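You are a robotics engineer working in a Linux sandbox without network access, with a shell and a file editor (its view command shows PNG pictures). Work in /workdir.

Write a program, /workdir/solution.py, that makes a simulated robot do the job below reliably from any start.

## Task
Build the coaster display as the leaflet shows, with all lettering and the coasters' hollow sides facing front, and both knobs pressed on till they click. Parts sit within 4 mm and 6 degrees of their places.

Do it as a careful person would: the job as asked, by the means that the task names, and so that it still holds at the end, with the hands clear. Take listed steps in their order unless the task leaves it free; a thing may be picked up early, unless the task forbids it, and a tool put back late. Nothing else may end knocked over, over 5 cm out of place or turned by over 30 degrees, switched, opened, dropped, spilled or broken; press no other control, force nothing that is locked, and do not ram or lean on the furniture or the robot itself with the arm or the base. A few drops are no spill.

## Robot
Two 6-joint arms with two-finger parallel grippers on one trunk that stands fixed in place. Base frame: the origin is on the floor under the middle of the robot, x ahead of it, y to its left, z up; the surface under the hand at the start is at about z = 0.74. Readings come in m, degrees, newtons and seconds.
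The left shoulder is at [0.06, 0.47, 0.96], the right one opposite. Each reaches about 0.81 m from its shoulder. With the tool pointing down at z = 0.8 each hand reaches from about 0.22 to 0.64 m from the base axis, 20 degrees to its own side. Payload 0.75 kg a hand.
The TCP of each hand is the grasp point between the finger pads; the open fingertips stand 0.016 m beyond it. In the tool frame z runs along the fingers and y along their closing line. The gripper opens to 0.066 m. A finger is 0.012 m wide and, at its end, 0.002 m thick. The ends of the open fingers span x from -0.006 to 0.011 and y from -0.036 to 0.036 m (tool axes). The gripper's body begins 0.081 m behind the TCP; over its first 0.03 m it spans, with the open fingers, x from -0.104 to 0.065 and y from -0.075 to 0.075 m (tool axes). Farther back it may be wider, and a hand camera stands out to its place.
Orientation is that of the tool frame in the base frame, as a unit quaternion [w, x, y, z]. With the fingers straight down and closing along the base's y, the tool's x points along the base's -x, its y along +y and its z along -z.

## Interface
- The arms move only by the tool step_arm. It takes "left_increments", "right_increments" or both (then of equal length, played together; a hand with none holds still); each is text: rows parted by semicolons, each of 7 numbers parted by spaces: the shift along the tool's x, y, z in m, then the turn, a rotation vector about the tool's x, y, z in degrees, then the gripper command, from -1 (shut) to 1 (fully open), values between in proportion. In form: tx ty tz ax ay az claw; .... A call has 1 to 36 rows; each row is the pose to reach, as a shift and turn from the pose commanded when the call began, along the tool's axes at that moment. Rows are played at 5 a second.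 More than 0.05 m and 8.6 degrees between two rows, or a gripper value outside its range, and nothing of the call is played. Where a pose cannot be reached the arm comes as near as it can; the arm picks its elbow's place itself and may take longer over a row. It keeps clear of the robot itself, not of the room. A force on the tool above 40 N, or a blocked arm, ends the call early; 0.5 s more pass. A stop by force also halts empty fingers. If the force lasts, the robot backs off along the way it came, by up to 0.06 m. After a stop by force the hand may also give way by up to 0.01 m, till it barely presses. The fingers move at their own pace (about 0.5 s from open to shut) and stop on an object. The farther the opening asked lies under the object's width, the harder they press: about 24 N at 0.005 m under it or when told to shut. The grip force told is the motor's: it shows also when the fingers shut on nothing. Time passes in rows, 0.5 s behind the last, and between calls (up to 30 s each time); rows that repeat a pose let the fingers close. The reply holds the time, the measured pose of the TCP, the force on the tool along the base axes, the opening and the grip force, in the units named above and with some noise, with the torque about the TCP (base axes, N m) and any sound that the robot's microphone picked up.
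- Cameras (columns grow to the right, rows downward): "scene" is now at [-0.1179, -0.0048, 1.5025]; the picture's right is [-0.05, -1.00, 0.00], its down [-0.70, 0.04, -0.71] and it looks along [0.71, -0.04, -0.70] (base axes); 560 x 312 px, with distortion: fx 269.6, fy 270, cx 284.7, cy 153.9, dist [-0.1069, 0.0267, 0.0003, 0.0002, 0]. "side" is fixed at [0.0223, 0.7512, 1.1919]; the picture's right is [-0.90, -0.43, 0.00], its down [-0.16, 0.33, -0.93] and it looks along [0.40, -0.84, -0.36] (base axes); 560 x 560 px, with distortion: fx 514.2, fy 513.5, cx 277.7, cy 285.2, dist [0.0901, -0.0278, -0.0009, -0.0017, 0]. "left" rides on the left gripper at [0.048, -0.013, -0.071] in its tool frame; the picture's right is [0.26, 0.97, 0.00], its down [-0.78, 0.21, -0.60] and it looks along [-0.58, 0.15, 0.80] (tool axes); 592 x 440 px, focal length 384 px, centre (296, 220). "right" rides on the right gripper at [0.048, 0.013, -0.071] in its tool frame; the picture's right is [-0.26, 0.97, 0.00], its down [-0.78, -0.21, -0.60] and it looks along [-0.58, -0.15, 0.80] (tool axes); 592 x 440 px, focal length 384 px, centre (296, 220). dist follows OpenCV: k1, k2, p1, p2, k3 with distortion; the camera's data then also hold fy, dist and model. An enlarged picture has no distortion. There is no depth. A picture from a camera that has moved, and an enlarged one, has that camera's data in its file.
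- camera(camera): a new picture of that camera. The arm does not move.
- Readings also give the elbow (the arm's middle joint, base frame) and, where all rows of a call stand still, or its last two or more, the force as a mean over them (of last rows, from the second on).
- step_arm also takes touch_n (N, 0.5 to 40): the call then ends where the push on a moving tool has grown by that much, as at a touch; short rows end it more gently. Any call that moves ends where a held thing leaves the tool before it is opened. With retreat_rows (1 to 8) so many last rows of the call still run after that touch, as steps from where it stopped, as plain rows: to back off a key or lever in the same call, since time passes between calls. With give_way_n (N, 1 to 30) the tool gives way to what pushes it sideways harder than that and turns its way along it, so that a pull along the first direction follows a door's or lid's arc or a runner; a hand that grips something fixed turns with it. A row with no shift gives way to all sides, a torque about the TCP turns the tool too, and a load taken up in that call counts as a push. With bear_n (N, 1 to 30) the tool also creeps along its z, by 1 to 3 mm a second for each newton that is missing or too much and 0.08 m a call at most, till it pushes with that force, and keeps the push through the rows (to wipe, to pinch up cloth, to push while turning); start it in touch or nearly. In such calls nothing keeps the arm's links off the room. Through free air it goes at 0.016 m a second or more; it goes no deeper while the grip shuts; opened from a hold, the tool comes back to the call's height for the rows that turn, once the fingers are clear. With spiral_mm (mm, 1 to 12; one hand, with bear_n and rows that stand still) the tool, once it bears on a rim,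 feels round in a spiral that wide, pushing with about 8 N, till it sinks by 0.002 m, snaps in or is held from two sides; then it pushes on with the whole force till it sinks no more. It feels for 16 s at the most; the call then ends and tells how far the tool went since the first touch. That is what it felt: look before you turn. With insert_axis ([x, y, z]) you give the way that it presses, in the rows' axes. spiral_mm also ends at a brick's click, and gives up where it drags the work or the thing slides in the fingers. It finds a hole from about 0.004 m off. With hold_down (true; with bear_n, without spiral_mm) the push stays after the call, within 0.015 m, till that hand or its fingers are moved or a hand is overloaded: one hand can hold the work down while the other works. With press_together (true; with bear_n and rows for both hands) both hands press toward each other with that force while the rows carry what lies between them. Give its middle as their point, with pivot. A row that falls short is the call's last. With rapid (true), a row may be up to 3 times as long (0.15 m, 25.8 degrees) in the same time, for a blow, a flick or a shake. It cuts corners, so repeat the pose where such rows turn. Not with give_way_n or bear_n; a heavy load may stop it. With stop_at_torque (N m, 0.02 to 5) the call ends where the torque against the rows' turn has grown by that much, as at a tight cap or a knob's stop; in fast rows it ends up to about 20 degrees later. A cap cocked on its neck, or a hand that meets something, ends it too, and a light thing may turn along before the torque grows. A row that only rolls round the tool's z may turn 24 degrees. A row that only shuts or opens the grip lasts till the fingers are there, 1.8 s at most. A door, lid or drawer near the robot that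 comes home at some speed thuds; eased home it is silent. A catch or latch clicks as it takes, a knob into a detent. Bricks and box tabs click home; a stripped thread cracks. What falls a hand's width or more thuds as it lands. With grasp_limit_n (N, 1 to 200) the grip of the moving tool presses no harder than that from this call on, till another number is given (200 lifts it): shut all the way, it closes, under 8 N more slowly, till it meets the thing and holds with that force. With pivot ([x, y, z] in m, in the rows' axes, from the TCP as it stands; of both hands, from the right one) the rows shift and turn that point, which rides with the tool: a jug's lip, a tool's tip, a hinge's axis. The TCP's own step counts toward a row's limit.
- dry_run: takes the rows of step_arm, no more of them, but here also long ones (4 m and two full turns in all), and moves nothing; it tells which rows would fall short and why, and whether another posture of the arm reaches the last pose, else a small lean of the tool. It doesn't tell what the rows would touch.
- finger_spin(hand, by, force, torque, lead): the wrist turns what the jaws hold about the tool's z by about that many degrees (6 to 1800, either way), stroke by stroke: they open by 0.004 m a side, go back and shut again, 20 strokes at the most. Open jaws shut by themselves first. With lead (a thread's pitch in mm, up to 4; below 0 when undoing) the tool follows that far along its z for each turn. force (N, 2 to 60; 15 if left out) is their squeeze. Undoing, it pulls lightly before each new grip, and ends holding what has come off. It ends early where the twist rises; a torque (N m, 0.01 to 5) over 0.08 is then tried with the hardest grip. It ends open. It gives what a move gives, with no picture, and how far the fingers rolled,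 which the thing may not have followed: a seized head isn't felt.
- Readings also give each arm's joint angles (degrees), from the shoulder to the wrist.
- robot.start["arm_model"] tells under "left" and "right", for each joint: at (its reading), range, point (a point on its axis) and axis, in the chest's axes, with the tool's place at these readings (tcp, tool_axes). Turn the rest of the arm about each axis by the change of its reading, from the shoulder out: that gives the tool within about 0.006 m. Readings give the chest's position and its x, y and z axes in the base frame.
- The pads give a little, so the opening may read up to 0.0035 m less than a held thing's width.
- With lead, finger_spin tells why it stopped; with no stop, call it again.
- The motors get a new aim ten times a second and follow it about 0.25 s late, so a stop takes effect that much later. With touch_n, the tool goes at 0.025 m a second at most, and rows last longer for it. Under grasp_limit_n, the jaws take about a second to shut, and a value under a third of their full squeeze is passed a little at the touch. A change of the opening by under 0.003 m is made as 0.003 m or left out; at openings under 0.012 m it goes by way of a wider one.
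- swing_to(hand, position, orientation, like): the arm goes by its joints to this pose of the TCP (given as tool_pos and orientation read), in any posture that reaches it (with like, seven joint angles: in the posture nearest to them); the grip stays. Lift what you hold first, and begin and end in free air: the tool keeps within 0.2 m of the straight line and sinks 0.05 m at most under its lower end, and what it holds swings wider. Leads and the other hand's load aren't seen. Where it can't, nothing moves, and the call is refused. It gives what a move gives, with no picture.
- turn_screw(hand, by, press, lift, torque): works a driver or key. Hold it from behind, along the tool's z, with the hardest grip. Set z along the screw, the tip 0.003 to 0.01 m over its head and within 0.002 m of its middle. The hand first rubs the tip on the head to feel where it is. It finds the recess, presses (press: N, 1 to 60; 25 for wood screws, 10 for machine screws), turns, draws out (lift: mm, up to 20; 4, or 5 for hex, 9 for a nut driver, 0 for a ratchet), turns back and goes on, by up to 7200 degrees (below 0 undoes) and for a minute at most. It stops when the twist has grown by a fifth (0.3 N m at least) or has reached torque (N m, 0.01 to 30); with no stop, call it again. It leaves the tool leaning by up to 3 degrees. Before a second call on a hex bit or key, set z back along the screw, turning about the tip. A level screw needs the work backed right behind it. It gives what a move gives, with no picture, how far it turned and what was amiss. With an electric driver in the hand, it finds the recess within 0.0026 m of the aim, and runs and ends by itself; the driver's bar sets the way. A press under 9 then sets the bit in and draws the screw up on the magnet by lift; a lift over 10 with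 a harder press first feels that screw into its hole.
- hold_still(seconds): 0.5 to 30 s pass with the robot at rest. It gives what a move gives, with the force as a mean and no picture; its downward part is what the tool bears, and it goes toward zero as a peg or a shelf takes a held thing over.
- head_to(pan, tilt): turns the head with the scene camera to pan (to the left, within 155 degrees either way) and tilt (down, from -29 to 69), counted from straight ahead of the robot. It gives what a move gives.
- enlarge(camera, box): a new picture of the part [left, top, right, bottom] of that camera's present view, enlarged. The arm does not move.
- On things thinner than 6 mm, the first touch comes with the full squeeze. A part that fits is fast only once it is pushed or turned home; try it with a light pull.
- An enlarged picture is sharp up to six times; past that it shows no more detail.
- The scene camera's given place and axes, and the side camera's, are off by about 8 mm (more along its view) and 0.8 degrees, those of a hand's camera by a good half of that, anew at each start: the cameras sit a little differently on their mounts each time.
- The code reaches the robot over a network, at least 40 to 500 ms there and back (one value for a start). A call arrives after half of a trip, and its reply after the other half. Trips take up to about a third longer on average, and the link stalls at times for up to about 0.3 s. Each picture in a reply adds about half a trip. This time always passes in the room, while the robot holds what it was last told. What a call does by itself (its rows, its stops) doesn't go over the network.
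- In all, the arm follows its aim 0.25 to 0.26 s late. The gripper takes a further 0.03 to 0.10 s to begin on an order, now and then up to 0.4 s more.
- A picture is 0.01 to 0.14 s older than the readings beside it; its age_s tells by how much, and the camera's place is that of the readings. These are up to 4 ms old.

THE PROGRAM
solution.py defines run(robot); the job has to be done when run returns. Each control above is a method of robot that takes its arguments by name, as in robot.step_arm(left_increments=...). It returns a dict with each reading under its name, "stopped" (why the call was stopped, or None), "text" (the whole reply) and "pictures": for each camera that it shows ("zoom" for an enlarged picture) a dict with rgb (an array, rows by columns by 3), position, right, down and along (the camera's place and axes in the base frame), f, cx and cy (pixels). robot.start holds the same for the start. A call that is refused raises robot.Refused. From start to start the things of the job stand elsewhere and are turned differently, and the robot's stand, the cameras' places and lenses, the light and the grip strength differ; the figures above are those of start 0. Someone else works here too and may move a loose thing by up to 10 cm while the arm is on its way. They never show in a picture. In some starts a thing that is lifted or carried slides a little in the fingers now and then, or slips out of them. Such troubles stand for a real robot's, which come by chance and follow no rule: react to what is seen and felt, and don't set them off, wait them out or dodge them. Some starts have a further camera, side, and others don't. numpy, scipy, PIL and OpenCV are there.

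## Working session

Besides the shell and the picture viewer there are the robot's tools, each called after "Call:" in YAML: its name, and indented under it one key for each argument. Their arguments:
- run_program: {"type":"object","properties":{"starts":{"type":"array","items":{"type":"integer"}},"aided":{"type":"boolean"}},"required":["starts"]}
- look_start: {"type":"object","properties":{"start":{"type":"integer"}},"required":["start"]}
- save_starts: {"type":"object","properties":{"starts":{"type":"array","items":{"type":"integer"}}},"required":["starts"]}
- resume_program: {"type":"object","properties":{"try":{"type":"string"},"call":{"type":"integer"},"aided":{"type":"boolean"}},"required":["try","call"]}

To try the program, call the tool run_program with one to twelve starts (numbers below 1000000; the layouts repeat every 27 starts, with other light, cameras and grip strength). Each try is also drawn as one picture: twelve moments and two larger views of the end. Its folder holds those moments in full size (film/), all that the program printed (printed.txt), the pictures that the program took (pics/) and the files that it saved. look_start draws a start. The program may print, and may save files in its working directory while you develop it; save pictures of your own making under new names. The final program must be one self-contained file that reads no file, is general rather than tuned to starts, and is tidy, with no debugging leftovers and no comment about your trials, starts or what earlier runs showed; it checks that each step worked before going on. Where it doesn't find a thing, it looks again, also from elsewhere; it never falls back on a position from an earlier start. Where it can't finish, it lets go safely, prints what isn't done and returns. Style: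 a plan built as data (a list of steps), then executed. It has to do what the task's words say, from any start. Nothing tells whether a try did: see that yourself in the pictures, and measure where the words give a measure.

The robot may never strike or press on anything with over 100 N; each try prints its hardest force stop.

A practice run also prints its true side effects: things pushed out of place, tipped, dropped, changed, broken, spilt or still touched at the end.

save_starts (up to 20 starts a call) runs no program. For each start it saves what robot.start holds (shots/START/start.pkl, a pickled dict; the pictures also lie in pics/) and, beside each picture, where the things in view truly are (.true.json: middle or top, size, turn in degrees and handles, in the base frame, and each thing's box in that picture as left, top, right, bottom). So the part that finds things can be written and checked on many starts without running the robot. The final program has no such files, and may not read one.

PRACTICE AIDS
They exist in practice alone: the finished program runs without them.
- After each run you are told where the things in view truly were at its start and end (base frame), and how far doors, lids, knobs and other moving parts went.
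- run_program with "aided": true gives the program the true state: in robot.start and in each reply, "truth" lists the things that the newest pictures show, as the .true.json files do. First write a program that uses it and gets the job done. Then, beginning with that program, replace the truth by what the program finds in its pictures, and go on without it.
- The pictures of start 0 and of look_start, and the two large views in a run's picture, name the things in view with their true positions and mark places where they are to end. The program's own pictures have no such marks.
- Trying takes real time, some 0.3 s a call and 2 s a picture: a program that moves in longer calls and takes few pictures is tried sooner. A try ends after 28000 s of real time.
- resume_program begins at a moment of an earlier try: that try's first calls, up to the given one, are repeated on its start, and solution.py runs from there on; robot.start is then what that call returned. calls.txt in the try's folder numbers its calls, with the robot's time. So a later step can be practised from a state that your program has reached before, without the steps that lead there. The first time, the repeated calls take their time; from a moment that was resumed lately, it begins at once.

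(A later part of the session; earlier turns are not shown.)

```bash
cd /workdir && cat src/90_plan.py src/70_choice.py
```

```text
# ---------------------------------------------------------------------------
# The steps
# ---------------------------------------------------------------------------

def building_site(bench):
    """Where on the board the plinth is within easy reach of both hands."""
    board = bench["board"]
    x, y = board.T[:2, 3] / MM
    turned = abs(heading(bench["plinth"].T)) > np.pi / 2
    return Place(board, at(max(-100, 360 - x), np.clip(-y, -35, 35), PLINTH_HEIGHT, 180 * turned))


def place_of(bench, name):
    """The place of a part in the display; post 1 and knob 1 go on the robot's right."""
    plinth, (kind, *number) = bench["plinth"], name.split()
    sink = KINDS[bench[name].kind].sink * MM
    if kind == "knob":
        return Place(bench[f"post {number[0]}"], inv(SEATS["post 1"]) @ SEATS["knob 1"], sink)
    if kind == "post" and plinth.T[1, 1] < 0:
        name = f"post {3 - int(number[0])}"
    return Place(plinth, SEATS[name], sink)


def find_things(bench):
    for arm in bench.arms:
        bench.machine.swing(arm, HOME)
    for pan, tilt in ((0, 52), (14, 48), (-14, 48), (0, 60)):
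        bench.turn_head(pan, tilt)
        if bench.survey():
            return
    bench.things.clear()
    raise Failed("the kit is not in sight")


def look_around(bench, point, beyond, count):
    """Yields an arm and its camera's picture from several sides of a place.

    The camera is farther from the robot than the place by a length within the range beyond.
    """
    arm = bench.arms[int(point[1] < 0)]
    make_room(bench, arm)
    bench.machine.grip([arm], FULL_OPENING)
    x, y = np.clip([point[0], abs(point[1])], [0.38, 0.1], [0.55, 0.4])
    box = [x + beyond[0], y - 0.2, 0.93], [x + beyond[1], y + 0.2, 1.1]
    for q in viewpoints(bench, arm, point, box, count):
        travel(bench, arm, q)
        yield arm, bench.hand_view(arm, around=101)
    travel(bench, arm, HOME)


def views_of(bench, point, paint):
    """Pictures of a place from four sides and from the head, for seeking a paint."""
    views = []
    for arm, view in look_around(bench, point, (-0.2, 0.12), 4):
        views.append(view)
        for finger in arm.bodies()[:2]:
            view.blot(paint, finger.points)
    return views + [bench.zoom(point[None], 0.25)]


def hunt(bench, part):
    """Looks for a lost part where it was last, and then all along the board."""
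    last, paint = part.T, part.shape.paints[0]
    for point in (part.middle, *bench.on_board([0], (220, 440, 0, -220, -440))):
        views = views_of(bench, point, paint)
        shown = bench.find(part, views, point)
        if SEEN < shown < 0.8:
            point, part.T, part.base = part.middle, last, None
            shown = bench.find(part, views + views_of(bench, point, paint), point)
        if shown > 0.6:
            return
        part.T, part.base = last, None
    raise Failed(f"the {part.name} is nowhere to be seen")


def locate(bench, name):
    """Makes sure that a loose part is where the model has it, and that a bar stands upright."""
    part = bench[name]
    if bench.is_loose(part):
        views = [bench.zoom(part.points, 0.12)]
        bench.follow(part, views)
        if agreement(views, part, bench.scene()) < SEEN:
            part.leave()
    slots = [old for old in (part.target, part.origin) if old and old.sink and part.kind != "knob"]
    if part.base is None and not any(bench.find_in_slot(part, slot) for slot in slots):
        hunt(bench, part)
    if part.kind in BARS and bench.is_loose(part):
        make_liftable(bench, part)
    if part.kind in BARS and not part.upright:
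        spots = [(spot, cost + 2) for spot, cost in bar_spots(bench, part, clearings(bench))]
        set_upright(bench, part, bar_spots(bench, part, parkings(bench)) + spots)


def parkings(bench):
    """Places for a bar beside the board."""
    return [Place(bench.table, at(10, side * y, -BOARD_THICKNESS, yaw))
            for side in (1, -1) for y in (445, 505) for yaw in (90, -90)]


def clearings(bench):
    """Places for a bar on the board, before or behind the plinth."""
    return [Place(bench["board"], at(x, yaw=yaw)) for x in span(140, 20) for yaw in (0, 180)]


def bar_spots(bench, bar, spots):
    """The spots that are free for a bar, each with the cost of mounting it from there."""
    site = building_site(bench)
    return onward_costs(bench, bar, spots, Place(site.base, site.seat @ SEATS[bar.name]),
                        [*bench.pile(bench["plinth"]), bench["riser"], bench["sign"]])


def make_liftable(bench, bar):
    """Drags a bar into the open if it leans, or if the fingers cannot get round its middle."""
    leans = abs(bar.T[2, [0, 2]]).max() < np.cos(10 * DEG)
    kind = KINDS[bar.kind] if bar.upright else fallen_grasp(bar)
    if leans or best_pick(bench, bar, kind).cost == np.inf:
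        spots = [spot for spot in clearings(bench) + parkings(bench) if is_free(bench, bar, spot)]
        way = best_drag(bench, bar, spots)
        if way.cost < np.inf:
            drag(bench, bar, way)
            hunt(bench, bar)


def set_upright(bench, part, spots):
    """Picks up a part that has fallen over, turns it from hand to hand, and stands it in a spot."""
    pick = best_pick(bench, part, fallen_grasp(part))
    ways = ways_on(bench, bench.other(pick.arm), part, spots)
    if not ways:
        raise Failed(f"there is no room to stand the {part.name} up")
    take(bench, part, pick)
    offer, way = best_meeting(bench, pick.arm, ways)
    hand_over(bench, pick.arm, offer, way)
    put(bench, way.arm, way.place)
    if part.kind in BARS:
        hunt(bench, part)
    if not part.upright:
        raise Failed(f"the {part.name} is not the right way up yet")


def set_aside(bench, name):
    """Moves a part out of the plinth's way, if it is in it."""
    locate(bench, name)
    part, plinth, site = bench[name], bench["plinth"], building_site(bench)
    track = [Body(PLINTH, T) for T in between(plinth.T, site.T, np.linspace(0, 1, 5))]
    room = 12 * MM if part.kind == "knob" else 39 * MM
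    if gap_between(carry(part.T, skin(part.shape)), track) > room:
        return
    if part.kind == "knob":
        spots = [Place(bench["board"], at(x, y)) for x in (0, 45) for y in (290, 330, 370)]
        spots = [(spot, 0) for spot in spots if is_free(bench, part, spot)]
    else:
        spots = bar_spots(bench, part, parkings(bench))
    move(bench, part, best_stopover(bench, part, spots))


def draw_plinth_near(bench):
    """Brings the plinth within reach; feet that stand off the board are first lifted onto it."""
    plinth, inward = bench["plinth"], -bench["board"].T[:3, 0]
    if tilt_of(plinth) > 2 * DEG:
        if bench.overhang() > 12 * MM:
            slide_plinth(bench, shifted(plinth.T, inward * (bench.overhang() + 4 * MM)))
        on_board = shifted(levelled(plinth), inward * (bench.overhang() + 35 * MM))
        slide_plinth(bench, on_board, lifted=True)
    site = building_site(bench).T
    if norm(plinth.points - carry(site, PLINTH.points)).max() > 25 * MM:
        slide_plinth(bench, site)


def stopovers(bench, part):
    """Places where a hand can leave a part for the other hand, or for a fresh grip."""
    if part.kind in BARS:
        return clearings(bench) + parkings(bench)
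    if part.kind == "knob":
        if bench["plinth"].T[0, 0] > 0:
            return [Place(bench["plinth"], at(-44, y)) for y in (-178, -140, -105, 105, 140, 178)]
        return [Place(bench["sign"], at(0, y, 40)) for y in span(120, 40)]
    return [place_of(bench, other.name) for other in bench.things.values()
            if other.kind == part.kind and other is not part]


def bring_nearer(bench, part, place):
    """Moves a part to a spot from which it gets to its place far more easily, if there is one."""
    direct = best_carry(bench, part, part.T, place).cost
    if direct > 2.5:
        spots = onward_costs(bench, part, stopovers(bench, part), place)
        detour = best_stopover(bench, part, spots)
        by_both_hands = np.inf
        if part.kind in ("post", "tile") and not part.upright:
            by_both_hands = max(9, best_pick(bench, part, fallen_grasp(part)).cost)
        if by_both_hands < min(direct, detour.cost):
            set_upright(bench, part, [(place, 0), *spots])
        elif detour.cost < direct:
            move(bench, part, detour)


def check_tile(bench, tile, place):
    """Makes sure that a tile sits level in its slot, with its price upright and to the front."""
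    withdraw(bench)
    if not (bench.find_in_slot(tile, place) and rests_in(tile, place)):
        raise Failed(f"the {tile.name} does not sit level in its slot")
    inks = bench.ink_seen(tile, bench.zoom(tile.points))
    if inks.max() < 2 * FAINTEST_INK:
        for _, view in look_around(bench, tile.middle, (0.1, 0.18), 3):
            fit([view], bench.things.values(), bench.scene(), [Free([view], view.T, 2, 0.3)])
            inks = np.maximum(inks, bench.ink_seen(tile, view))
    if inks.max() > max(FAINTEST_INK, 1.5 * inks[0]):
        tile.T = tile.T @ TILE_FLIPS[inks.argmax()]
        raise Failed(f"the {tile.name} is the wrong way round")


def mount(bench, name):
    """Puts a part in its place in the display, unless it is there; the sign needs its posts."""
    locate(bench, name)
    if name == "sign":
        for post in POSTS:
            mount(bench, post)
    part, place = bench[name], place_of(bench, name)
    if not rests_in(part, place):
        bring_nearer(bench, part, place)
    if not rests_in(part, place):
        move(bench, part, best_carry(bench, part, part.T, place))
    if part.kind == "tile":
        check_tile(bench, part, place)


def inspect(bench):
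    """Looks over the finished display, with the hands clear of it."""
    withdraw(bench)
    views = [bench.zoom(carry(bench["plinth"].T, block((-65, 65), (0, y), (0, 200)) * MM))
             for y in (200, -200)]
    bench.blot_dark(views, [])
    bench.adjust(views, [], 6)
    for name in SEATS:
        if bench.is_gone(bench[name], views) or not rests_in(bench[name], place_of(bench, name)):
            raise Failed(f"the {name} is not in its place")


# Each step is an action and the parts that it is done to, one by one.
PLAN = [
    (find_things,),
    (calibrate,),
    (locate, "knob 1", "knob 2"),
    (set_aside, "riser", "sign", "knob 1", "knob 2"),
    (draw_plinth_near,),
    (mount, "riser"),
    (mount, "post 1", "post 2"),
    (mount, "black tile", "white tile"),
    (mount, "purple coaster", "blue coaster", "green coaster"),
    (mount, "yellow coaster", "orange coaster", "red coaster"),
    (mount, "sign"),
    (mount, "knob 1", "knob 2"),
    (inspect,),
]
TRIES = 6
# A picture that shows nothing of a thing can also leave the numerics with nothing to work on.
TROUBLES = (Failed, ArithmeticError, LookupError, ValueError, cv2.error)


def recover(bench):
    """Frees the hands, takes them home and looks again where things are; tells whether it has."""
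    for _ in range(TRIES):
        try:
            for arm in bench.arms:
                free_hand(bench, arm)
            if bench.things:
                withdraw(bench)
                bench.review()
            return True
        except TROUBLES as trouble:
            print(f"Trouble: {trouble}.")
    return False


def attempt(bench, action, *names):
    """Tries an action a few times, and tells whether it has worked.

    After every second failure, a loose part counts as lost, so that it is sought afresh.
    """
    for failures in range(TRIES):
        if failures and failures % 2 == 0 and names and bench.is_loose(bench[names[0]]):
            bench[names[0]].leave()
        try:
            action(bench, *names)
            return True
        except TROUBLES as trouble:
            print(f"Trouble: {trouble}.")
            if not recover(bench):
                break
    return False


def farthest_first(bench, names):
    """The order in which parts from one rack need not be carried over one another."""
    rack = np.mean([bench[name].T[1, 3] for name in names])
    return sorted(names, key=lambda name: -abs(place_of(bench, name).T[1, 3] - rack))


def execute(bench):
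    """Works through the plan, and returns the steps that are left undone."""
    for number, (action, *names) in enumerate(PLAN):
        if action is mount and bench[names[0]].kind != "knob":
            names = farthest_first(bench, names)
        for done in range(max(1, len(names))):
            if not attempt(bench, action, *names[done:done + 1]):
                return [(action, *names[done:]), *PLAN[number + 1:]]
    return []


def run(robot):
    undone = execute(Bench(Machine(robot)))
    for action, *names in undone:
        print(f"Not done: {action.__name__.replace('_', ' ')} {', '.join(names)}".strip())
    if not undone:
        print("The display is built.")


# ---------------------------------------------------------------------------
# Choosing hands, grasps and resting places
# ---------------------------------------------------------------------------

BACK_OFF = at(z=-45)
HOVER = 18 * MM


def strain(arm, tools):
    """How awkward these tool poses are for an arm; infinite where it cannot take them."""
    q = arm.solve(tools)
    room = joint_room(q)
    stretch = np.maximum(0, 1 - (q[..., 2] - JOINT_LOW[2]) / (35 * DEG))
    camera_level = 1 + (tools @ arm.mount)[..., 2, 2]
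    cost = (3 * stretch ** 2 + 2 * np.maximum(0, 1 - room / (15 * DEG)) ** 2
            + 0.6 * (1 + tools[..., 2, 2]) + 0.6 * camera_level ** 2)
    return np.where(room > 0, cost, np.inf)


def visit_costs(bench, arm, kind, tools, ignore):
    """The cost of taking or leaving a part with the tool at each of these poses."""
    stages = np.array([tools, tools @ BACK_OFF, shifted(tools, Z * (kind.sink * MM + HOVER))])
    cost, q = strain(arm, stages).max(0), arm.solve(stages)
    cost[abs(q - q[0]).max((0, -1)) > 50 * DEG] = np.inf
    fine = np.isfinite(cost)
    if fine.any():
        around = Space(bench, arm, ignore, kind.gap, alone=True)
        gap = np.min([around.gaps(stage[fine]) for stage in q], axis=0)
        tightness = 3 * np.maximum(0, 1 - gap / (12 * MM)) ** 2 + 3 * np.maximum(0, 2 - gap / MM)
        cost[fine] += np.where(gap > -2 * MM, tightness, np.inf)
    return cost


@dataclass
class Carry:
    """A way to bring a part to a place: the arm, and its hold on the part at the start."""
    cost: float = np.inf
    arm: Arm = None
    kind: Kind = None
    hold: np.ndarray = None
    place: Place = None


def cheapest(ways):
    return min(ways, key=lambda way: way.cost, default=Carry())


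def best_carry(bench, part, start, place, ignore=()):
    kind, ways = KINDS[part.kind], []
    holds = kind.holds @ at(z=-kind.lying * (start[2, 2] < 0.9))
    for arm in bench.arms:
        take = visit_costs(bench, arm, kind, start @ holds, [part])
        if np.isfinite(take).any():
            leave = visit_costs(bench, arm, kind, place.T @ holds, [part, *ignore])
            higher = (kind.grasps[:, 2, 3] - kind.grasps[0, 2, 3]) / MM
            total = take + leave.min(1, keepdims=True) + kind.shallow * higher[:, None]
            hold = holds.reshape(-1, 4, 4)[total.argmin()]
            ways.append(Carry(total.min(), arm, kind, hold, place))
    return cheapest(ways)


def is_free(bench, part, place):
    """Whether a part would stand in a place with room between it and all other things."""
    margin = 3 * MM if place.sink else 15 * MM
    points = carry(place.T, skin(part.shape))
    points[:, 2] = np.maximum(points[:, 2], points[:, 2].min() + place.sink + margin + 10 * MM)
    others = [body for body in bench.things.values() if body is not part]
    return gap_between(points, others) > margin


def onward_costs(bench, part, spots, place, ignore=()):
    """The spots that are free, each with the cost of bringing the part on from there to a place."""
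    return [(spot, 1 + best_carry(bench, part, spot.T, place, ignore).cost)
            for spot in spots if is_free(bench, part, spot)]


def best_stopover(bench, part, spots):
    """The carry to that one of the spots for which it and the way on cost least together."""
    ways = [(best_carry(bench, part, part.T, spot), onward)
            for spot, onward in spots if onward < np.inf]
    return cheapest(replace(way, cost=way.cost + onward) for way, onward in ways)


def best_pick(bench, part, kind):
    """The easiest way to take a part up, wherever it goes then."""
    holds = kind.holds.reshape(-1, 4, 4)
    costs = {arm: visit_costs(bench, arm, kind, part.T @ holds, [part]) for arm in bench.arms}
    return cheapest(Carry(cost.min(), arm, kind, holds[cost.argmin()])
                    for arm, cost in costs.items())


def best_drag(bench, bar, spots):
    """The easiest way to bring a bar, rolled over as it is, to a spot with room around it."""
    ways, approaches = [], enumerate([(0, 10), (0, 4), (20, 4), (-20, 4)])      # lean and slack
    for arm, (rank, (lean, slack)) in itertools.product(bench.arms, approaches):
        roll = roll_of(bar) + lean * DEG
        kind, rolled = dragging_grasp(bar, roll, slack), pose(turn=-Y * roll)
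        holds, corners = kind.holds.reshape(-1, 4, 4), carry(rolled, bar.shape.points)
        rolled = shifted(rolled, -X * corners[:, 0].mean() - Z * corners[:, 2].min())
        take = visit_costs(bench, arm, kind, bar.T @ holds, [bar])
        take += 60 * abs(holds[:, 1, 3]) + 2 * rank
        for place in (Place(spot.base, spot.seat @ rolled) for spot in spots):
            cost = take + visit_costs(bench, arm, replace(kind, slack=20), place.T @ holds, [bar])
            cost += 5 * norm(carry(place.T, bar.shape.points) - bar.points).max()
            ways.append(Carry(cost.min(), arm, kind, holds[cost.argmin()], place))
    return cheapest(ways)


def ways_on(bench, arm, part, spots):
    """Some holds with which an arm can take a part over, each with the best spot to bring it to."""
    kind, ways = shared_grasp(part) if part.kind in BARS else KINDS[part.kind], []
    for holds in kind.holds:
        way = cheapest(Carry(visit_costs(bench, arm, kind, spot.T @ holds, [part]).min() + onward,
                             arm, kind, None, spot) for spot, onward in spots)
        ways += [replace(way, hold=hold) for hold in holds[::6] if way.cost < np.inf]
    return sorted(ways, key=lambda way: way.cost)[:60]


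def best_meeting(bench, giver, ways):
    """Joint angles that offer the held part to the other hand, and that hand's best way on."""
    taker, options = ways[0].arm, []
    points = RANDOM.uniform([0.38, -0.15, 1.0], [0.55, 0.15, 1.14], (40000, 3))
    tools = pose(points, random_turns(len(points)))
    tools = tools[strain(giver, tools) < 4]
    tools = tools[Space(bench, giver).gaps(giver.solve(tools)) > 0.035]
    slope = abs((tools @ giver.in_hand)[:, 2, 1]) * (giver.held.kind in BARS)
    offer_costs = np.where(slope < 0.4, strain(giver, tools), np.inf)
    for way in ways:
        takes = tools @ giver.in_hand @ np.array([way.hold, way.hold @ BACK_OFF])[:, None]
        cost = offer_costs + strain(taker, takes).max(0) + way.cost
        around = Space(bench, taker, [giver.held], way.kind.gap, alone=True)
        things = around.obstacles
        for best in cost.argsort()[:5]:
            offer, q = giver.solve(tools[best]), taker.solve(takes[:, best])
            around.obstacles = things + giver.bodies(offer)
            gap = around.gaps(q).min() if cost[best] < np.inf else 0
            if gap > 5 * MM and abs(q[0] - q[1]).max() < 30 * DEG:
                tightness = np.interp(gap / MM, (5, 10, 20), (4, 0.6, 0))
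                options.append((-tightness - cost[best], offer, way))
    if not options:
        raise Failed(f"the hands cannot pass the {giver.held.name} between them")
    return best_of(options)[1:]


def best_handle(bench, arm, goal, handles):
    """A handle of the plinth on an arm's own side, and a hold on it that serves up to the goal."""
    plinth, options = bench["plinth"], []
    stages = between(plinth.T, goal, np.linspace(0, 1, 4))
    outward = plinth.T[:3, 1] * np.sign(plinth.T[1, 1]) * SIDES[arm.side]
    for rank, handle in enumerate(handles):
        holds = handle.holds.reshape(-1, 4, 4)
        palms = carry(plinth.T @ holds, PALM_BALLS[:, :3])
        holds = holds[clearance(palms, PALM_BALLS[:, 3], [plinth]) > 4 * MM]
        cost = np.max([visit_costs(bench, arm, handle, T @ holds, [plinth]) for T in stages], 0)
        q = arm.solve(stages[:, None] @ holds)
        cost[abs(np.diff(q, axis=0)).max((0, 2)) > 25 * DEG] = np.inf
        centres, radii = arm.balls(q[0], handle.gap)
        cost[((centres - plinth.middle) @ outward - radii).min(1) < 8 * MM] = np.inf
        cost += 1.5 * (rank + abs(holds[:, 1, 1]))
        options.append((cost.min(), handle, holds[cost.argmin()]))
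    cost, handle, hold = min(options, key=lambda option: option[0])
    if not np.isfinite(cost):
        raise Failed(f"the {arm.side} hand cannot reach the plinth")
    return handle, hold
```

```bash
cd /workdir && cat src/20_kit.py src/50_bench.py | grep -v '^$'
```

```text
# ---------------------------------------------------------------------------
# The kit.  Each part's x axis points away from its front, its z axis up.
# ---------------------------------------------------------------------------
TABLE_TOP = 0.740
BOARD_THICKNESS, BOARD_REACH = 9, (170, 400)
COLOURS = ("purple", "blue", "green", "yellow", "orange", "red")
BARS, POSTS = ("riser", "sign"), ("post 1", "post 2")
SIDES = {"left": 1, "right": -1}
def coaster_shape(colour):
    disc = lathe([(49, -5), (50, -3.8), (50, 3.8), (49, 5)], sides=40)
    return Shape([(colour, disc[:, [2, 0, 1]])])
def tile_shape(colour):
    return Shape([(colour, block((-3, 3), (-25, 25), (0, 42), 0.8))])
BOARD = Shape(
    [(None, block((-170, 170), (-400, 400), (-BOARD_THICKNESS, 0))),
     ("wood", block((-150, 150), (-375.5, -255), (0, 17), 0.8)),
     ("wood", block((95, 135), (245, 365), (0, 17), 0.8)),
     ("wood", block((-145, -45), (269.5, 340.5), (0, 17), 0.8))],
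    [("grey", patch(0, 0, 339, 799, 0))])
PLINTH = Shape(
    [("stone", block((-65, 65), (-200, 200), (-32, 0), 0.8))]
    + [("brass", lathe([(4, 0), (4, 12), (2, 14)], x=38, y=y, sides=12)) for y in (53, -53)],
    [("hole", ring(10.8, 0, 38, y)) for y in (180, -180)]
    + [("hole", patch(-11, y, 15.7, 84, 0)) for y in (106, 0, -106)]
    + [("hole", patch(-47, y, 11.8, 56, 0)) for y in (53, -53)])
RISER = Shape([("wood", block((-20, 20), (-160, 160), (0, 45), 0.9))])
SIGN = Shape([("teal", block((-10, 10), (-194, 194), (0, 40), 0.8))])
POST = Shape([("wood", lathe([(7.9, 0), (7.9, 154)])),
              ("brass", lathe([(3.9, 154), (3.9, 202), (2, 204)], sides=12))])
KNOB = Shape([("pink", lathe([(7.6, 0), (12.2, 5.3), (12.5, 16.2), (11, 21.1),
                              (8.2, 24.6), (3.6, 27)]))])
PLINTH_HEIGHT, FOOT_HEIGHT = 42, 10
FEET = 42           # the plinth's feet bear that far before and behind its middle
COASTER_RACK = [at(-135 + 54 * n, -304.5 if n % 2 else -320.3, 50.6) for n in range(6)]
TILE_RACK = [at(x, 305, 4) for x in (-65, -125)]
POST_STAND = [at(115, y, 0.5) for y in (270, 340)]
POST_TIP, SIGN_HOLES = grid([0], [0], [204]) * MM, grid([0], (-180, 180), [0]) * MM
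# Where the leaflet puts each part, seen from the middle of the plinth's top.
SEATS = {
    "riser": at(38, 0, 0),
    "post 1": at(38, -180, -22),
    "post 2": at(38, 180, -22),
    "black tile": at(-47, 53, -12),
    "white tile": at(-47, -53, -12),
    "purple coaster": at(38, 106, 77),
    "blue coaster": at(38, 0, 77),
    "green coaster": at(38, -106, 77),
    "yellow coaster": at(-11, 106, 32),
    "orange coaster": at(-11, 0, 32),
    "red coaster": at(-11, -106, 32),
    "sign": at(38, 0, 132),
    "knob 1": at(38, -180, 172),
    "knob 2": at(38, 180, 172),
}
# A tile that has caught on an end of its slot leans by some angle, with one corner on the floor.
CAUGHT_TILE = np.array([
    at(y=end * (28 - 12 / np.tan(lean))) @ pose(turn=X * end * lean) @ at(y=end * 25)
    for end in (1, -1) for lean in np.array([14, 15.5, 17, 19, 21, 24]) * DEG])
# The four ways in which a tile fits its slot; the first is the right one.
TILE_FLIPS = at(z=21) @ pose(turn=np.pi * np.array([0 * X, X, Y, Z])) @ at(z=-21)
FINGERS_DOWN = pose(turn=np.pi * unit(X + Y))
NO_TURN = np.eye(4)[None]
def grasps(points, tilts):
    """Tool poses on a part that close along its x, tilted about it, either way round."""
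    return np.array([at(*point) @ pose(turn=X * tilt * DEG) @ FINGERS_DOWN @ at(yaw=roll)
                     for point in points for tilt in tilts for roll in (0, 180)])
def spins(axis, step):
    return pose(turn=np.outer(np.arange(0, 360, step) * DEG, axis))
@dataclass
class Kind:
    """How parts of one kind are handled; lengths in millimetres."""
    width: float            # between the fingers
    grasps: np.ndarray
    turns: np.ndarray       # the turns that leave the part looking the same
    sink: float             # how far it goes down from first touch to its seat
    slack: float = 9        # between each open finger and the part
    axis: np.ndarray = 0.0  # about which it is round
    ahead: float = 0.0      # how far in front of its place it goes in best
    lying: float = 0.0      # by how much less deep it is gripped when it lies
    shallow: float = 0.0    # the cost of each millimetre by which a grasp is higher than the first
    wobble: tuple = (1, 4)  # degrees by which it may turn against the pads, and along them
    @property
    def holds(self):
        return self.turns[None] @ self.grasps[:, None]
    @property
    def gap(self):
        return (self.width + 2 * self.slack) * MM
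# A coaster is held by its rim on one side and by its back on the other, so it leans in the pads.
COASTER_GRASPS = at(z=41) @ pose(turn=-Y * 4 * DEG) @ grasps([(0, 0, 0)], [0])
POST_GRASPS = np.vstack([grasps([(0, 0, 140)], range(30, 101, 10)),
                         grasps([(0, 0, 100), (0, 0, 120)], range(60, 101, 10))])
LIKE_A_BAR = {"slack": 5, "shallow": 0.1, "wobble": (0.3, 4)}
KINDS = {
    "riser": Kind(40, grasps([Z * 38, Z * 49], span(35, 5)), spins(Z, 180), 14, **LIKE_A_BAR),
    "sign": Kind(20, grasps([Z * 34, Z * 44], span(35, 5)), NO_TURN, 50, **LIKE_A_BAR),
    "post": Kind(16, POST_GRASPS, spins(Z, 10), 22, axis=Z, lying=11),
    "tile": Kind(6, grasps([(0, 0, 42)], span(45, 5)), NO_TURN, 12),
    "coaster": Kind(10, COASTER_GRASPS, spins(X, 5), 18, 7, axis=X, ahead=1.3),
    "knob": Kind(25, grasps([(0, 0, 14)], range(0, 51, 10)) @ at(z=-8), spins(Z, 15), 10,
                 axis=Z, wobble=(0.3, 1.2)),
}
# The face of a part that tells it from the others: its normal, the points that its lettering
# or its holes make lighter and darker (mm), and the least ratio of their brightness.
SLOTS, BRIDGES = (grid(span(4, 2), np.add.outer(middles, span(half, 1)).ravel(), [45])
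                  for middles, half in (([-106, 0, 106], 34), ([-154, -53, 53, 154], 4)))
PRICE, MARGIN = (grid([-3], span(18, 1), rows) for rows in ((24, 26, 28, 30), (16, 17, 37, 38)))
FAINTEST_INK = 0.07     # how far a price's brightness varies within 2 mm, against white
MARKED_FACES = {
    "sign": (-X, grid([-10], span(100, 1), range(14, 27, 2)),
             grid([-10], span(100, 1), (4, 5, 35, 36)), 1.45),
    "riser": (Z, BRIDGES, SLOTS, 1.35),
    "black tile": (-X, PRICE, MARGIN, 1.3),
    "white tile": (-X, MARGIN, PRICE, 1.08),
    "knob": (-Z, ring(6.5, 0), ring(1.5, 0), 1.3),
}
# The plinth is held by a pin, or by the wall between a coaster slot and its front.
HANDLES = [
    Kind(8, at(z=9) @ grasps([(0, 0, 0)], range(0, 61, 10)) @ at(z=-12),
         np.vstack([at(38, y) @ spins(Z, 10) for y in (53, -53)]), 0),
    Kind(48, grasps([(-41, y, 8) for y in (120, -120)], span(45, 5)), NO_TURN, 0, 3),
]
def roll_of(part):
    """The angle by which a part has rolled over about its length."""
    return np.arctan2(part.T[2, 0], part.T[2, 2])
def grasp_across(bar, roll, holds, slack):
    """A way to hold a bar, from holds that are given from its middle; roll picks the face."""
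    frame = pose(bar.shape.middle, Y * roll)
    width = np.ptp(carry(inv(frame), bar.shape.points)[:, 0]) / MM
    return Kind(width, frame @ holds, NO_TURN, 0, slack)
def shared_grasp(bar, roll=0.0):
    """How a bar is held beside its middle, with room for a second hand."""
    holds = [grasps([(0, 24 * side, 13)], np.array([-15, -25, -35]) * side) for side in (1, -1)]
    return grasp_across(bar, roll, np.vstack(holds), 7)
def dragging_grasp(bar, roll, slack):
    """How a bar is held with the fingertips, anywhere along it; roll need not pick a face."""
    holds = grasps(np.outer(span(bar.shape.radius / MM - 15, 20), Y), span(20, 20)) @ at(z=-18)
    return grasp_across(bar, roll, holds, slack)
def fallen_grasp(part):
    """How a part that has fallen over is picked up, so that the other hand can take it over."""
    roll = np.round(roll_of(part) / (90 * DEG)) * 90 * DEG
    if part.kind in BARS:
        return shared_grasp(part, roll)
    if part.kind == "tile" and abs(part.T[2, 0]) < 0.85:
        faces = grasps([(0, 0, 0)], range(0, 360, 15)) @ at(z=-21)
        return Kind(6, at(z=21) @ faces, NO_TURN, 0, 7)
    if part.kind == "tile":
        edges = at(z=-3, yaw=90) @ grasps([(0, 0, 0)], span(30, 10)) @ at(z=-17)
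        return Kind(50, pose(Z * 16 * MM, Y * roll) @ edges, NO_TURN, 0, 7)
    if part.kind == "post":
        shaft = grasps(np.outer((100, 70, 40, 15), Z), range(40, 141, 10)) @ at(z=-11)
        return replace(KINDS["post"], grasps=shaft, slack=7)
    raise Failed(f"the {part.name} has fallen over and cannot be gripped")
# ---------------------------------------------------------------------------
# The model of the bench, and how it is kept up to date
# ---------------------------------------------------------------------------
SEEN = 0.4
TABLE_SPACE = np.array([[-0.2, -0.66, -0.03], [0.36, 0.66, 0.19]])      # from the board's middle
def rests_in(part, place):
    """Whether the model has a part in a place, the right way round."""
    off = abs(twist(inv(place.T @ KINDS[part.kind].turns) @ part.T)) / np.repeat([MM, DEG], 3)
    return part.base is place.base and (off < [7, 7, 7, 8, 15, 15]).all(1).any()
class Bench:
    """All things on the table, and the cameras that watch them."""
    def __init__(self, machine):
        self.machine, self.arms = machine, machine.arms
        self.things = {}
        self.lens = self.head = self.white = self.table = self.last_views = None
    def __getitem__(self, name):
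        return self.things[name]
    def add(self, name, kind, shape, T):
        self.things[name] = Body(shape, T, name, kind, self.things.get("board"))
        return self.things[name]
    def other(self, arm):
        return self.arms[arm is self.arms[0]]
    def scene(self):
        """Everything that can hide something, with held parts where their hands are."""
        for arm in self.arms:
            if arm.held:
                arm.held.T = arm.tool() @ arm.in_hand
        return [*self.things.values(), *(body for arm in self.arms for body in arm.bodies())]
    # Pictures
    def turn_head(self, pan, tilt):
        self.machine.call("head_to", pan=pan, tilt=tilt)
        self.lens = self.machine.call("camera", camera="scene")["pictures"]["scene"]
        self.head = stated_pose(self.lens)
    def zoom(self, points, margin=0.025):
        """An enlarged picture of the head camera that takes in these points."""
        lens = self.lens
        local = carry(inv(self.head), points)
        rays = local[:, :2] / local[:, 2:]
        squared = np.minimum((rays * rays).sum(1, keepdims=True), 1.5)
        k1, k2 = lens.get("dist", (0, 0))[:2]
        distortion = 1 + k1 * squared + k2 * squared ** 2
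        pixels = lens["f"] * rays * distortion + [lens["cx"], lens["cy"]]
        size = np.array(lens["rgb"].shape[1::-1])
        extent = np.ptp(pixels, axis=0) + 2 * margin * lens["f"] / local[:, 2].mean()
        half = size * np.clip((extent / size).max(), 1 / 6, 1) / 2
        middle = np.clip((pixels.min(0) + pixels.max(0)) / 2, half, size - half)
        box = [int(round(value)) for value in (*(middle - half), *(middle + half))]
        picture = self.machine.call("enlarge", camera="scene", box=box)["pictures"]["zoom"]
        if self.white is None:
            self.white = white_of(picture["rgb"])
        return View(picture, self.head, self.white)
    def hand_view(self, arm, **options):
        picture = self.machine.call("camera", camera=arm.side)["pictures"][arm.side]
        arm.read_picture(picture)
        if arm.white is None:
            arm.white = white_of(picture["rgb"])
        return View(picture, arm.tool() @ arm.mount, arm.white, **options)
    def overview(self):
        """Enlarged pictures that cover the board and the table beside it."""
        board = self["board"].T
        return [self.zoom(carry(board, block((x - 90, x + 90), (y - 160, y + 160), (0, 50)) * MM))
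                for x in (-90, 100) for y in (-300, 0, 300)]
    # Finding things
    def search(self, views, body, centres, reach, turn):
        """Finds a body within reach (mm) and turn (degrees) of some places; gives its score."""
        hands = [other for other in self.scene() if not other.kind]
        if body.upright and not body.propped:
            body.T = pose(body.T[:3, 3], Z * heading(body.T))
        start, results = shifted(body.T, -body.middle * [1, 1, 0]), []
        for centre, yaw in itertools.product(centres, span(turn, 10)):
            body.T = pose(centre * [1, 1, 0], Z * yaw * DEG) @ start
            for steps in ((reach, 5, min(turn, 4), 2), ((8, 8), 1.5, min(turn, 3), 0.5)):
                motion, score = sweep(views, [body], hands, flat_motions(body.middle, *steps))
                body.T = motion @ body.T
            results.append((score, body.T))
        score, body.T = best_of(results)
        return score
    def stand(self, body, view):
        """Sets a body on what is under it, and keeps it on a view's line of sight."""
        board, ray = self["board"], body.middle - view.T[:3, 3]
        levels = [(board, board.T[2, 3] + FOOT_HEIGHT * MM * (body.kind == "plinth"))]
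        if body.base not in (board, self.table):
            levels.insert(0, (body.base, body.points[:, 2].min()))
        if body.kind != "plinth":
            levels.append((self.table, board.T[2, 3] - BOARD_THICKNESS * MM))
        for body.base, level in levels:
            body.T = shifted(body.T, ray * (level - body.points[:, 2].min()) / ray[2])
            if gap_between(np.array([[*body.middle[:2], level - 3 * MM]]), [body.base]) < 0:
                return
    def on_board(self, xs, ys):
        return carry(self["board"].T, grid(xs, ys, [0]) * MM)
    def survey(self):
        """Finds the board and all parts, and calibrates the head camera on them."""
        top = TABLE_TOP / MM + BOARD_THICKNESS
        self.things = {}
        board = self.add("board", "board", BOARD, at(450, 0, top))
        if not self.find_board([self.zoom(block((200, 720), (-560, 560), (top, top + 60)) * MM)]):
            return False
        self.table, views = Body(SURROUNDINGS, board.T), self.overview()
        self.name_racked_parts(views)
        wide = [self.zoom(board.points, 0.05)]
        for name, shape in (("riser", RISER), ("sign", SIGN)):
            self.search(wide, self.add(name, name, shape, board.T), [board.middle], (200, 130), 24)
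        self.find_plinth(wide)
        self.find_knobs(wide)
        for reach in (10, 5):
            for name in ("riser", "sign", "knob 1", "knob 2"):
                self.stand(self[name], wide[0])
            self.adjust(views, [Free(views, self.head, 8, 0.8)], reach)
            self.head, self.table.T = views[0].T, board.T
        lettering = self.marks_seen(self["sign"], views)
        if lettering < 0:
            self["sign"].T = self["sign"].T @ at(yaw=180)
        return abs(lettering) > 0.07 and all(
            agreement(views, body, self.scene()) > SEEN
            for body in self.things.values() if body.kind != "knob")
< truncated lines 269-289 >
...s, [body], scene, flat_motions(body.middle, (4, 4), 1))[1]
        stayed = matches(views, body, scene)[0]
        turn = 0 if body.kind == "knob" and body.upright else 34
        moved = self.search(views, body, [body.middle], (115, 115), turn)
        shift = norm(body.points - carry(before, body.shape.points)).max()
        if moved > max(0.3, staying) and shift > 7 * MM:
            if body.kind != "board" and not body.propped:
                self.stand(body, views[0])
            fit(views, [body], scene, [self.play_of(body)])
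            for rider in riders:
                rider.T = body.T @ inv(before) @ rider.T
            good, count = matches(views, body, scene)
            if good > max(12, SEEN * count, stayed):
                return True
            for rider in riders:
                rider.T = before @ inv(body.T) @ rider.T
        body.T, body.base = before, base
        return False
    def bring_out_tiles(self, views):
        """Keeps table, plinth, board and shadows from being taken for a white or a black tile."""
        self.blot_dark(views, [])
        spots = self.on_board(span(170, 10), span(400, 10))
        for view in views:
            on_board = spots[view.sees(spots, None, self.things.values())]
            if len(on_board):
                value = cv2.GaussianBlur(view.rgb / view.white, (0, 0), 0.8).mean(-1)
                value /= np.percentile(view.colours(view.project(on_board)[0][None]).mean(-1), 65)
                for paint, limits in (("white", (1.17, 9)), ("black", (0, 0.58))):
                    like = view.maps[paint] * within(value, *limits, 0.1)
                    view.maps[paint][:] = cv2.morphologyEx(like, cv2.MORPH_CLOSE, np.ones((7, 7)))
                view.blot("white", on_board, outside=True)
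            view.blot("white", self["plinth"].points)
    def find(self, part, views, point):
        """Seeks a lost part near a point, however it lies; returns how much of it the views show.
        Where the views leave it open, the part is taken to have turned as little as may be.
        """
        back, side, _ = part.T[:3, :3].T
        scene, middle = list(self.things.values()), pose(part.shape.middle)
        self.blot_alike(part, views)
        if part.kind == "tile":
            self.bring_out_tiles(views)
        limits = self["board"].T[:3, 3] + TABLE_SPACE
        box = np.clip(np.clip(point, *limits) + [[-0.22], [0.22]], *limits)
        def tried(T, base=self.table, turn=None, favour=1.0):
            part.T, part.base = T, base
            for pixels in (14, 6):
                free = Free([part], pose(part.middle), 15, turn) if turn else self.play_of(part)
                fit(views, [part], scene, [free], pixels)
            good, count = matches(views, part, scene)
            favour += np.clip(self.marks_seen(part, views), -0.45, 0.25)
            return (favour + 0.04 * part.T[:3, 0] @ back) * (good - 0.3 * count), part.T, base
        T = best_of(tried(T, turn=15) for T in likely_poses(views, part, scene, box))[1] @ middle
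        T = T @ at(yaw=180 * (T[:3, 1] @ side < 0))
        rolls = spins(Y, 90)
        if part.kind == "tile":
            rolls = np.vstack([spins(X, 90), at(yaw=180) @ spins(X, 90)])
        standing = pose(T[:3, 3], Z * np.arctan2(-T[0, 1], T[1, 1]))
        _, T, part.base = best_of([
            *(tried(T @ roll @ inv(middle), turn=6) for roll in rolls),
            tried(standing @ inv(middle), turn=0.3, favour=1.15),
            *(tried(old.T, old.base, favour=1.2) for old in (part.origin, part.target) if old)])
        part.T = max(T @ KINDS[part.kind].turns, key=lambda T: T[2, 2] + 0.01 * T[:3, 0] @ back)
        good, count = matches(views, part, scene)
        self.keep_above_ground(part)
        return good / max(count, 60, 1.5 * part.shape.radius / MM)
    def find_in_slot(self, part, place):
        """Looks whether a part is in a slot, be it only by a corner; tells if it is."""
        last, part.T, part.base = part.T, place.T, place.base
        views, scene = [self.zoom(part.points)], self.scene()
        self.blot_dark(views, [])
        self.blot_alike(part, views)
        def tried(T, favour):
            part.T = T
            fit(views, [part], scene, [self.play_of(part)], 5)
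            good, count = matches(views, part, scene)
            ahead, _, above = carry(inv(T), part.middle[None])[0] - part.shape.middle
            return favour * good / max(count, 30) * (np.hypot(ahead, above) < 2 * MM), part.T
        caught = place.T @ CAUGHT_TILE if part.kind == "tile" else []
        shown, part.T = best_of([tried(place.T, 1), *(tried(T, 0.9) for T in caught)])
        if shown < 0.55:
            part.T, part.base = last, None
        return part.base is not None
    def keep_above_ground(self, part):
        local = carry(inv(self["board"].T), part.points) / MM
        ground = np.where((abs(local[:, :2]) < BOARD_REACH).all(1), 0, -BOARD_THICKNESS)
        part.T = shifted(part.T, Z * MM * max(0, *(ground - local[:, 2])))
    def review(self):
        """Brings the whole model up to date, with the hands out of the way."""
        for body in self.things.values():
            if body.kind == "board" or self.is_loose(body):
                self.follow(body)
        self.adjust(self.overview(), [], 8)
    def adjust(self, views, frees, reach):
        """Fits all resting things, and the given frees, to the views."""
        board, *parts = self.things.values()
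        for part in parts:
            if part.target and part.target.sink and rests_in(part, part.target):
                part.T = part.target.T
        together = Free([board, *parts], board.T, (10, 10, 0), (0, 0, 1))
        frees = [*frees, together, *map(self.play_of, parts)]
        fit(views, self.things.values(), self.scene(), frees, reach)
    def look(self, arm, part, goal=None, reach=8):
        """Corrects the arm, the part that it handles and the bench, from two fresh pictures.
        Returns how well the part's outline then agrees with them, or with the head's picture
        alone, as glare may hide the part's paint from the hand camera.
        """
        view = self.hand_view(arm)
        if arm.held:
            arm.square_held()
        scene = self.scene()
        poses = np.array([part.T, part.T if goal is None else goal])
        views = self.last_views = [view, self.zoom(np.vstack(carry(poses, part.shape.points)))]
        self.blot_dark(views, self.arms)
        frees = [Free([arm, view] + [arm.held] * bool(arm.held), arm.tool(), 1, 0.2),
                 Free(self.pile(self["board"]), self["board"].T, (1.5, 1.5, 0), (0, 0, 0.2)),
                 Free(self.pile(self["plinth"]), self["plinth"].T, (1, 1, 0.1), (0.02, 0.02, 0.2)),
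                 self.play_in_hand(arm) if part is arm.held else self.play_of(part)]
        if part.kind in ("sign", "knob"):
            frees += [self.play_of(self[name]) for name in POSTS]
        fit(views, self.things.values(), scene, frees, reach)
        if part is arm.held:
            self.find_in_hand(arm, views, scene)
        return max(agreement(views, part, scene), agreement(views[1:], part, scene))
    def blot_dark(self, views, arms):
        """Keeps the plinth's slots and the hands from being taken for the black tile."""
        dark = [carry(self["plinth"].T, mark) for mark in PLINTH.marks]
        dark += [carry(body.T, solid) for arm in arms for body in arm.bodies()[:3]
                 for solid in body.shape.solids]
        for view, points in itertools.product(views, dark):
            view.blot("black", points)
    def find_in_hand(self, arm, views, scene):
        """Tries whether the held part has slid or turned between the pads."""
        part, tool = arm.held, arm.tool()
        good, count = matches(views, part, scene)
        options = [(good + max(0.08 * count, 12), part.T)]
        if good < 0.88 * count:
            turns = span(24, 3) * DEG * (part.kind not in ("coaster", "knob"))
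            slides = untwist(grid(span(18, 3) * MM, [0], span(18, 3) * MM, [0], set(turns), [0]))
            swept = sweep(views, [part], scene, tool @ slides @ inv(tool), 3)[0]
            for part.T in np.array([swept, at(z=-14), at(z=-7), at(z=7)]) @ part.T:
                fit(views, [part], scene, [self.play_in_hand(arm)], 10)
                found, among = matches(views, part, scene)
                options.append((found * min(1, count / among), part.T))
        part.T = best_of(options)[1]
        arm.in_hand = inv(tool) @ part.T
    def play_in_hand(self, arm):
        """How far a held part may be from where the model has it: most of all along the pads."""
        part, tool = arm.held, arm.tool()
        frame = shifted(part.T, tool[:3, 3] - part.T[:3, 3])
        closing = abs(tool[:3, 1] @ frame[:3, :3])
        turn = np.interp(closing, (0, 1), arm.kind.wobble) * (1 - arm.kind.axis)
        return Free([part], frame, 2 - 1.6 * closing, turn)
    def is_gone(self, part, views):
        """Whether views that ought to show a part show too little of it."""
        good, count = matches(views, part, self.scene())
        return count > 40 and good < SEEN * count
    def pile(self, body):
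        """A body and all that rests on it."""
        return [body] + [upper for other in self.things.values() if other.base is body
                         for upper in self.pile(other)]
    def overhang(self):
        """By how much the plinth's farther feet stand beyond the edge of the board."""
        return (inv(self["board"].T) @ self["plinth"].T)[0, 3] + (FEET - BOARD_REACH[0]) * MM
    def play_of(self, body):
        """How far a resting body may be from where the model has it."""
        if not body.upright or body.propped or body.base is None:
            return Free([body], pose(body.middle), (5, 5, 2), 2)
        if body.kind == "plinth":
            nearer_feet = body.T @ at(-FEET * np.sign(body.T[0, 0]), 0, -PLINTH_HEIGHT)
            tilt = 4 if self.overhang() > -12 * MM else 0.02
            return Free([body], nearer_feet, (5, 5, 0.2), (0.02, tilt, 2))
        shift, turn = {
            "coaster": ((1, 2, 0.3), (0, 1, 0.5)), "tile": ((1, 1, 0.3), (0.2, 2, 1)),
            "post": ((0.7, 0.7, 0.3), (1, 1, 0)), "knob": ((5, 5, 0), 0),
        }.get(body.kind, ((5, 5, 0), (0, 0, 2)))
        return Free([body], body.T, shift, turn)
    def name_racked_parts(self, views):
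        """Tells by their paint which part stands in which slot; returns the parts."""
        board = self["board"].T
        for kind, shape_of, paints, slots in (("coaster", coaster_shape, COLOURS, COASTER_RACK),
                                              ("tile", tile_shape, ("black", "white"), TILE_RACK)):
            parts = [self.add(f"{paint} {kind}", kind, shape_of(paint), board @ slot)
                     for paint, slot in zip(paints, slots)]
            scores = np.zeros((len(slots), len(slots)))
            for place, stand_in in enumerate(parts):
                for line in outlines(views, [stand_in], self.scene()):
                    pixels = (line.pixels(stand_in.T) - 6 * line.normals)[None]
                    for row, paint in enumerate(paints):
                        scores[row, place] += line.view.likeness(paint, pixels).sum()
            order = max(itertools.permutations(range(len(slots))),
                        key=lambda order: scores[range(len(slots)), order].sum())
            for part, place in zip(parts, order):
                part.T = board @ slots[place]
        for number, slot in enumerate(POST_STAND, 1):
            self.add(f"post {number}", "post", POST, board @ slot)
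        return self.pile(self["board"])[1:]
    def marks_seen(self, part, views):
        """Above zero if a part's lettering or holes show where the model has them, else below."""
        marks = MARKED_FACES.get(part.name) or MARKED_FACES.get(part.kind)
        if not marks:
            return 0.0
        normal, *faces, ratio = marks
        faces, paint, vote = [carry(part.T, face * MM) for face in faces], part.shape.paints[0], 0.0
        for view in views:
            facing = part.T[:3, :3] @ normal @ unit(view.T[:3, 3] - part.middle)
            seen = [face[view.sees(face, paint, self.things.values())] for face in faces]
            share = min(len(some) / len(face) for some, face in zip(seen, faces))
            if share > 0.15 and facing > 0.2:
                light, dark = (view.colours(view.project(some)[0][None]).mean() for some in seen)
                vote += np.sign(light - ratio * dark) * facing * share
        return vote
    def ink_seen(self, tile, view):
        """For each way in which a tile may stand, how boldly a view shows a price there."""
        inks = np.zeros(len(TILE_FLIPS))
        for way, T in enumerate(tile.T @ TILE_FLIPS):
            band = carry(T, PRICE * MM)
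            rows = view.sees(band, None, self.scene()).reshape(-1, 4).all(0)
            if rows.sum() > 1 and T[:3, 0] @ unit(tile.middle - view.T[:3, 3]) > 0.2:
                tones = view.colours(view.project(band.reshape(-1, 4, 3))[0]).mean(-1)[:, rows]
                inks[way] = np.median(abs(tones[2:] - tones[:-2]).mean(0))
        return inks
    def find_board(self, views):
        """Seeks the board by its edges, then by the parts in its racks, which stand out better."""
        board, results = self["board"], []
        self.search(views, board, [board.middle], (140, 160), 14)
        for board.T in board.T @ pose(np.outer(span(120, 20), X * MM)):
            racked = self.name_racked_parts(views)
            motions = flat_motions(board.middle, (10, 30), 2.5, 4, 0.5)
            motion, score = sweep(views, racked, [board, *racked], motions)
            results.append((score, motion @ board.T))
        score, board.T = best_of(results)
        group = [board, *self.name_racked_parts(views)]
        fit(views, group, group, [Free(group, board.T, (20, 20, 0), (0, 0, 2)),
                                  Free(views, self.head, 8, 0.8)], 6)
        self.head = views[0].T
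        return score > 0.2
    def find_plinth(self, views):
        board, results = self["board"], []
        plinth = self.add("plinth", "plinth", PLINTH, board.T)
        for yaw in (0, 180):
            plinth.T = board.T @ at(z=PLINTH_HEIGHT, yaw=yaw)
            score = self.search(views, plinth, self.on_board([60], [0]), (160, 110), 24)
            results.append((score, plinth.T))
        plinth.T = best_of(results)[1]
    def find_knobs(self, views):
        board = self["board"]
        for number in (1, 2):
            knob = self.add(f"knob {number}", "knob", KNOB, board.T)
            self.search(views, knob, self.on_board([0], [330]), (150, 200), 0)
            for view in views:
                view.blot("pink", knob.points)
        first, second = self["knob 1"], self["knob 2"]
        first.T, second.T = sorted((first.T, second.T), key=lambda T: T[1, 3])
```

```bash
cd /workdir && cat /tmp/k1.py; cat dev/t13.py; cat dev/t3.py
```

```text
exec(open('/workdir/dev/replay.py').read())
import json
def misfit(view,body,scene):
    lines=outlines([view],[body],scene,2)
    if not lines: return 0,0
    line=lines[0]; px=norm(line.gradient()[1])*MM
    offset,weight=line.edges(2+2*px.max())
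    w=np.minimum(2*weight,1)
    return (w*np.minimum(abs(offset)/px,1.0)**2).sum(),w.sum()
LIES=[pose()] if 0 else [np.eye(4)]+[at(yaw=y)@pose(turn=Y*t*DEG) for t in(49,92,107) for y in range(0,360,20)]
def scores(views,knob,scene):
    T0=knob.T; mid=knob.middle; out=[]
    for L in LIES:
        row=[]
        for v in views:
            knob.T=pose(mid)@L@pose(-knob.shape.middle)
            fit([v],[knob],scene,[Free([knob],pose(mid),2,0.01)],8)
            s,w=misfit(v,knob,scene); row.append(np.sqrt(s/max(w,1)))
        out.append(row)
    knob.T=T0; return np.array(out)
def show(tag,S):
    tot=np.sqrt((S**2).mean(1)); k=1+tot[1:].argmin()
    print(tag,'upright',S[0],'best other',S[k],(49,92,107)[(k-1)//18],(k-1)%18*20)
if __name__=='__main__':
  for run in ('068_start3062','068_start3066','068_start3068','069_start3070','069_start49'):
    log=open(f'/workdir/runs/{run}/log.txt').read().split('\n')
    ns=[int(log[i+1].split()[1]) for i,l in enumerate(log) if '> take knob' in l and 'look' in log[i+1]]
    for n in ns:
        b,arm,part,a,k=at_look(run,n); b.look(arm,part,*a,**k); t=time.time()
        show(f'{run} {n}',scores(b.last_views,part,b.scene()))
  print(time.time()-t)
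  P='/workdir/runs/070_start3075/pics/'
  def pic(n):
    d=json.load(open(P+n+'.json')); d['rgb']=cv2.imread(P+n+'.png')[...,::-1].copy(); return d
  for names in(('1039_left','1040_zoom'),):
    S=[]
    for n in names:
        p=pic(n); v=View(p,stated_pose(p),white_of(p['rgb'])); m=v.maps['pink']>128
        m=cv2.morphologyEx(m.astype('u1'),cv2.MORPH_OPEN,np.ones((7,7))); c=np.argwhere(m).mean(0)[::-1]
        ray=v.T[:3,:3]@np.r_[(c-v.centre)/v.focal,1]; knob=Body(KNOB,np.eye(4),'knob','knob'); best=[]
        for z in np.arange(.745,.785,.004):
            mid=v.T[:3,3]+ray*(z-v.T[2,3])/ray[2]; knob.T=pose(mid-KNOB.middle); s=scores([v],knob,[knob]); best.append((s.min(),z,s))
        _,z,s=min(best,key=lambda x:x[0]); print(n,z); S.append(s[:,0])
    show('3075',np.array(S).T)


# the model has the racked tiles the wrong way round, so that they are really put in wrong; short plan
def spoil(bench):
    rng = np.random.default_rng(int(abs(bench.machine.robot.start['left_tool_pos'][1]) * 1e4 + bench.lens['f'] * 100))
    for name, way in zip(('black tile', 'white tile'), rng.permutation(4)):
        bench[name].T = bench[name].T @ TILE_FLIPS[way]; print('back FLIP', name[0], way)
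del PLAN[8:]; PLAN.insert(7, (spoil,))
_ink = Bench.ink_seen
def ink_seen(self, tile, view):
    r = _ink(self, tile, view); print('back', tile.name[0], *np.round(100 * r).astype(int)); return r
Bench.ink_seen = ink_seen
def run(robot):
    import traceback
    R = Recorder(robot); trace(); hooks(R); b = Bench(Machine(R))
    out = open('log.txt', 'w'); real = print
    def log(*a):
        if str(a[0]).startswith('Trouble'): a = (*a, len(R.log))
        real(*a, file=out); out.flush()
        if not str(a[0]).startswith(' '): LINES.append(' '.join(map(str, a)))
    globals()['print'] = log; LINES = []; t0 = time.process_time()
    try: u = execute(b); print('UNDONE %s %s' % (u[0][0].__name__, u[0][1:]) if u else 'BUILT')
    except Exception as e: print(' ', traceback.format_exc()); print('CRASH', repr(e))
    print(' cpu', time.process_time() - t0)
    R.save(); real(*[l[:90] for l in LINES[:-1][:400] if l.startswith(('Trouble', 'back'))], LINES[-1], sep=' | '); dump(b)
```

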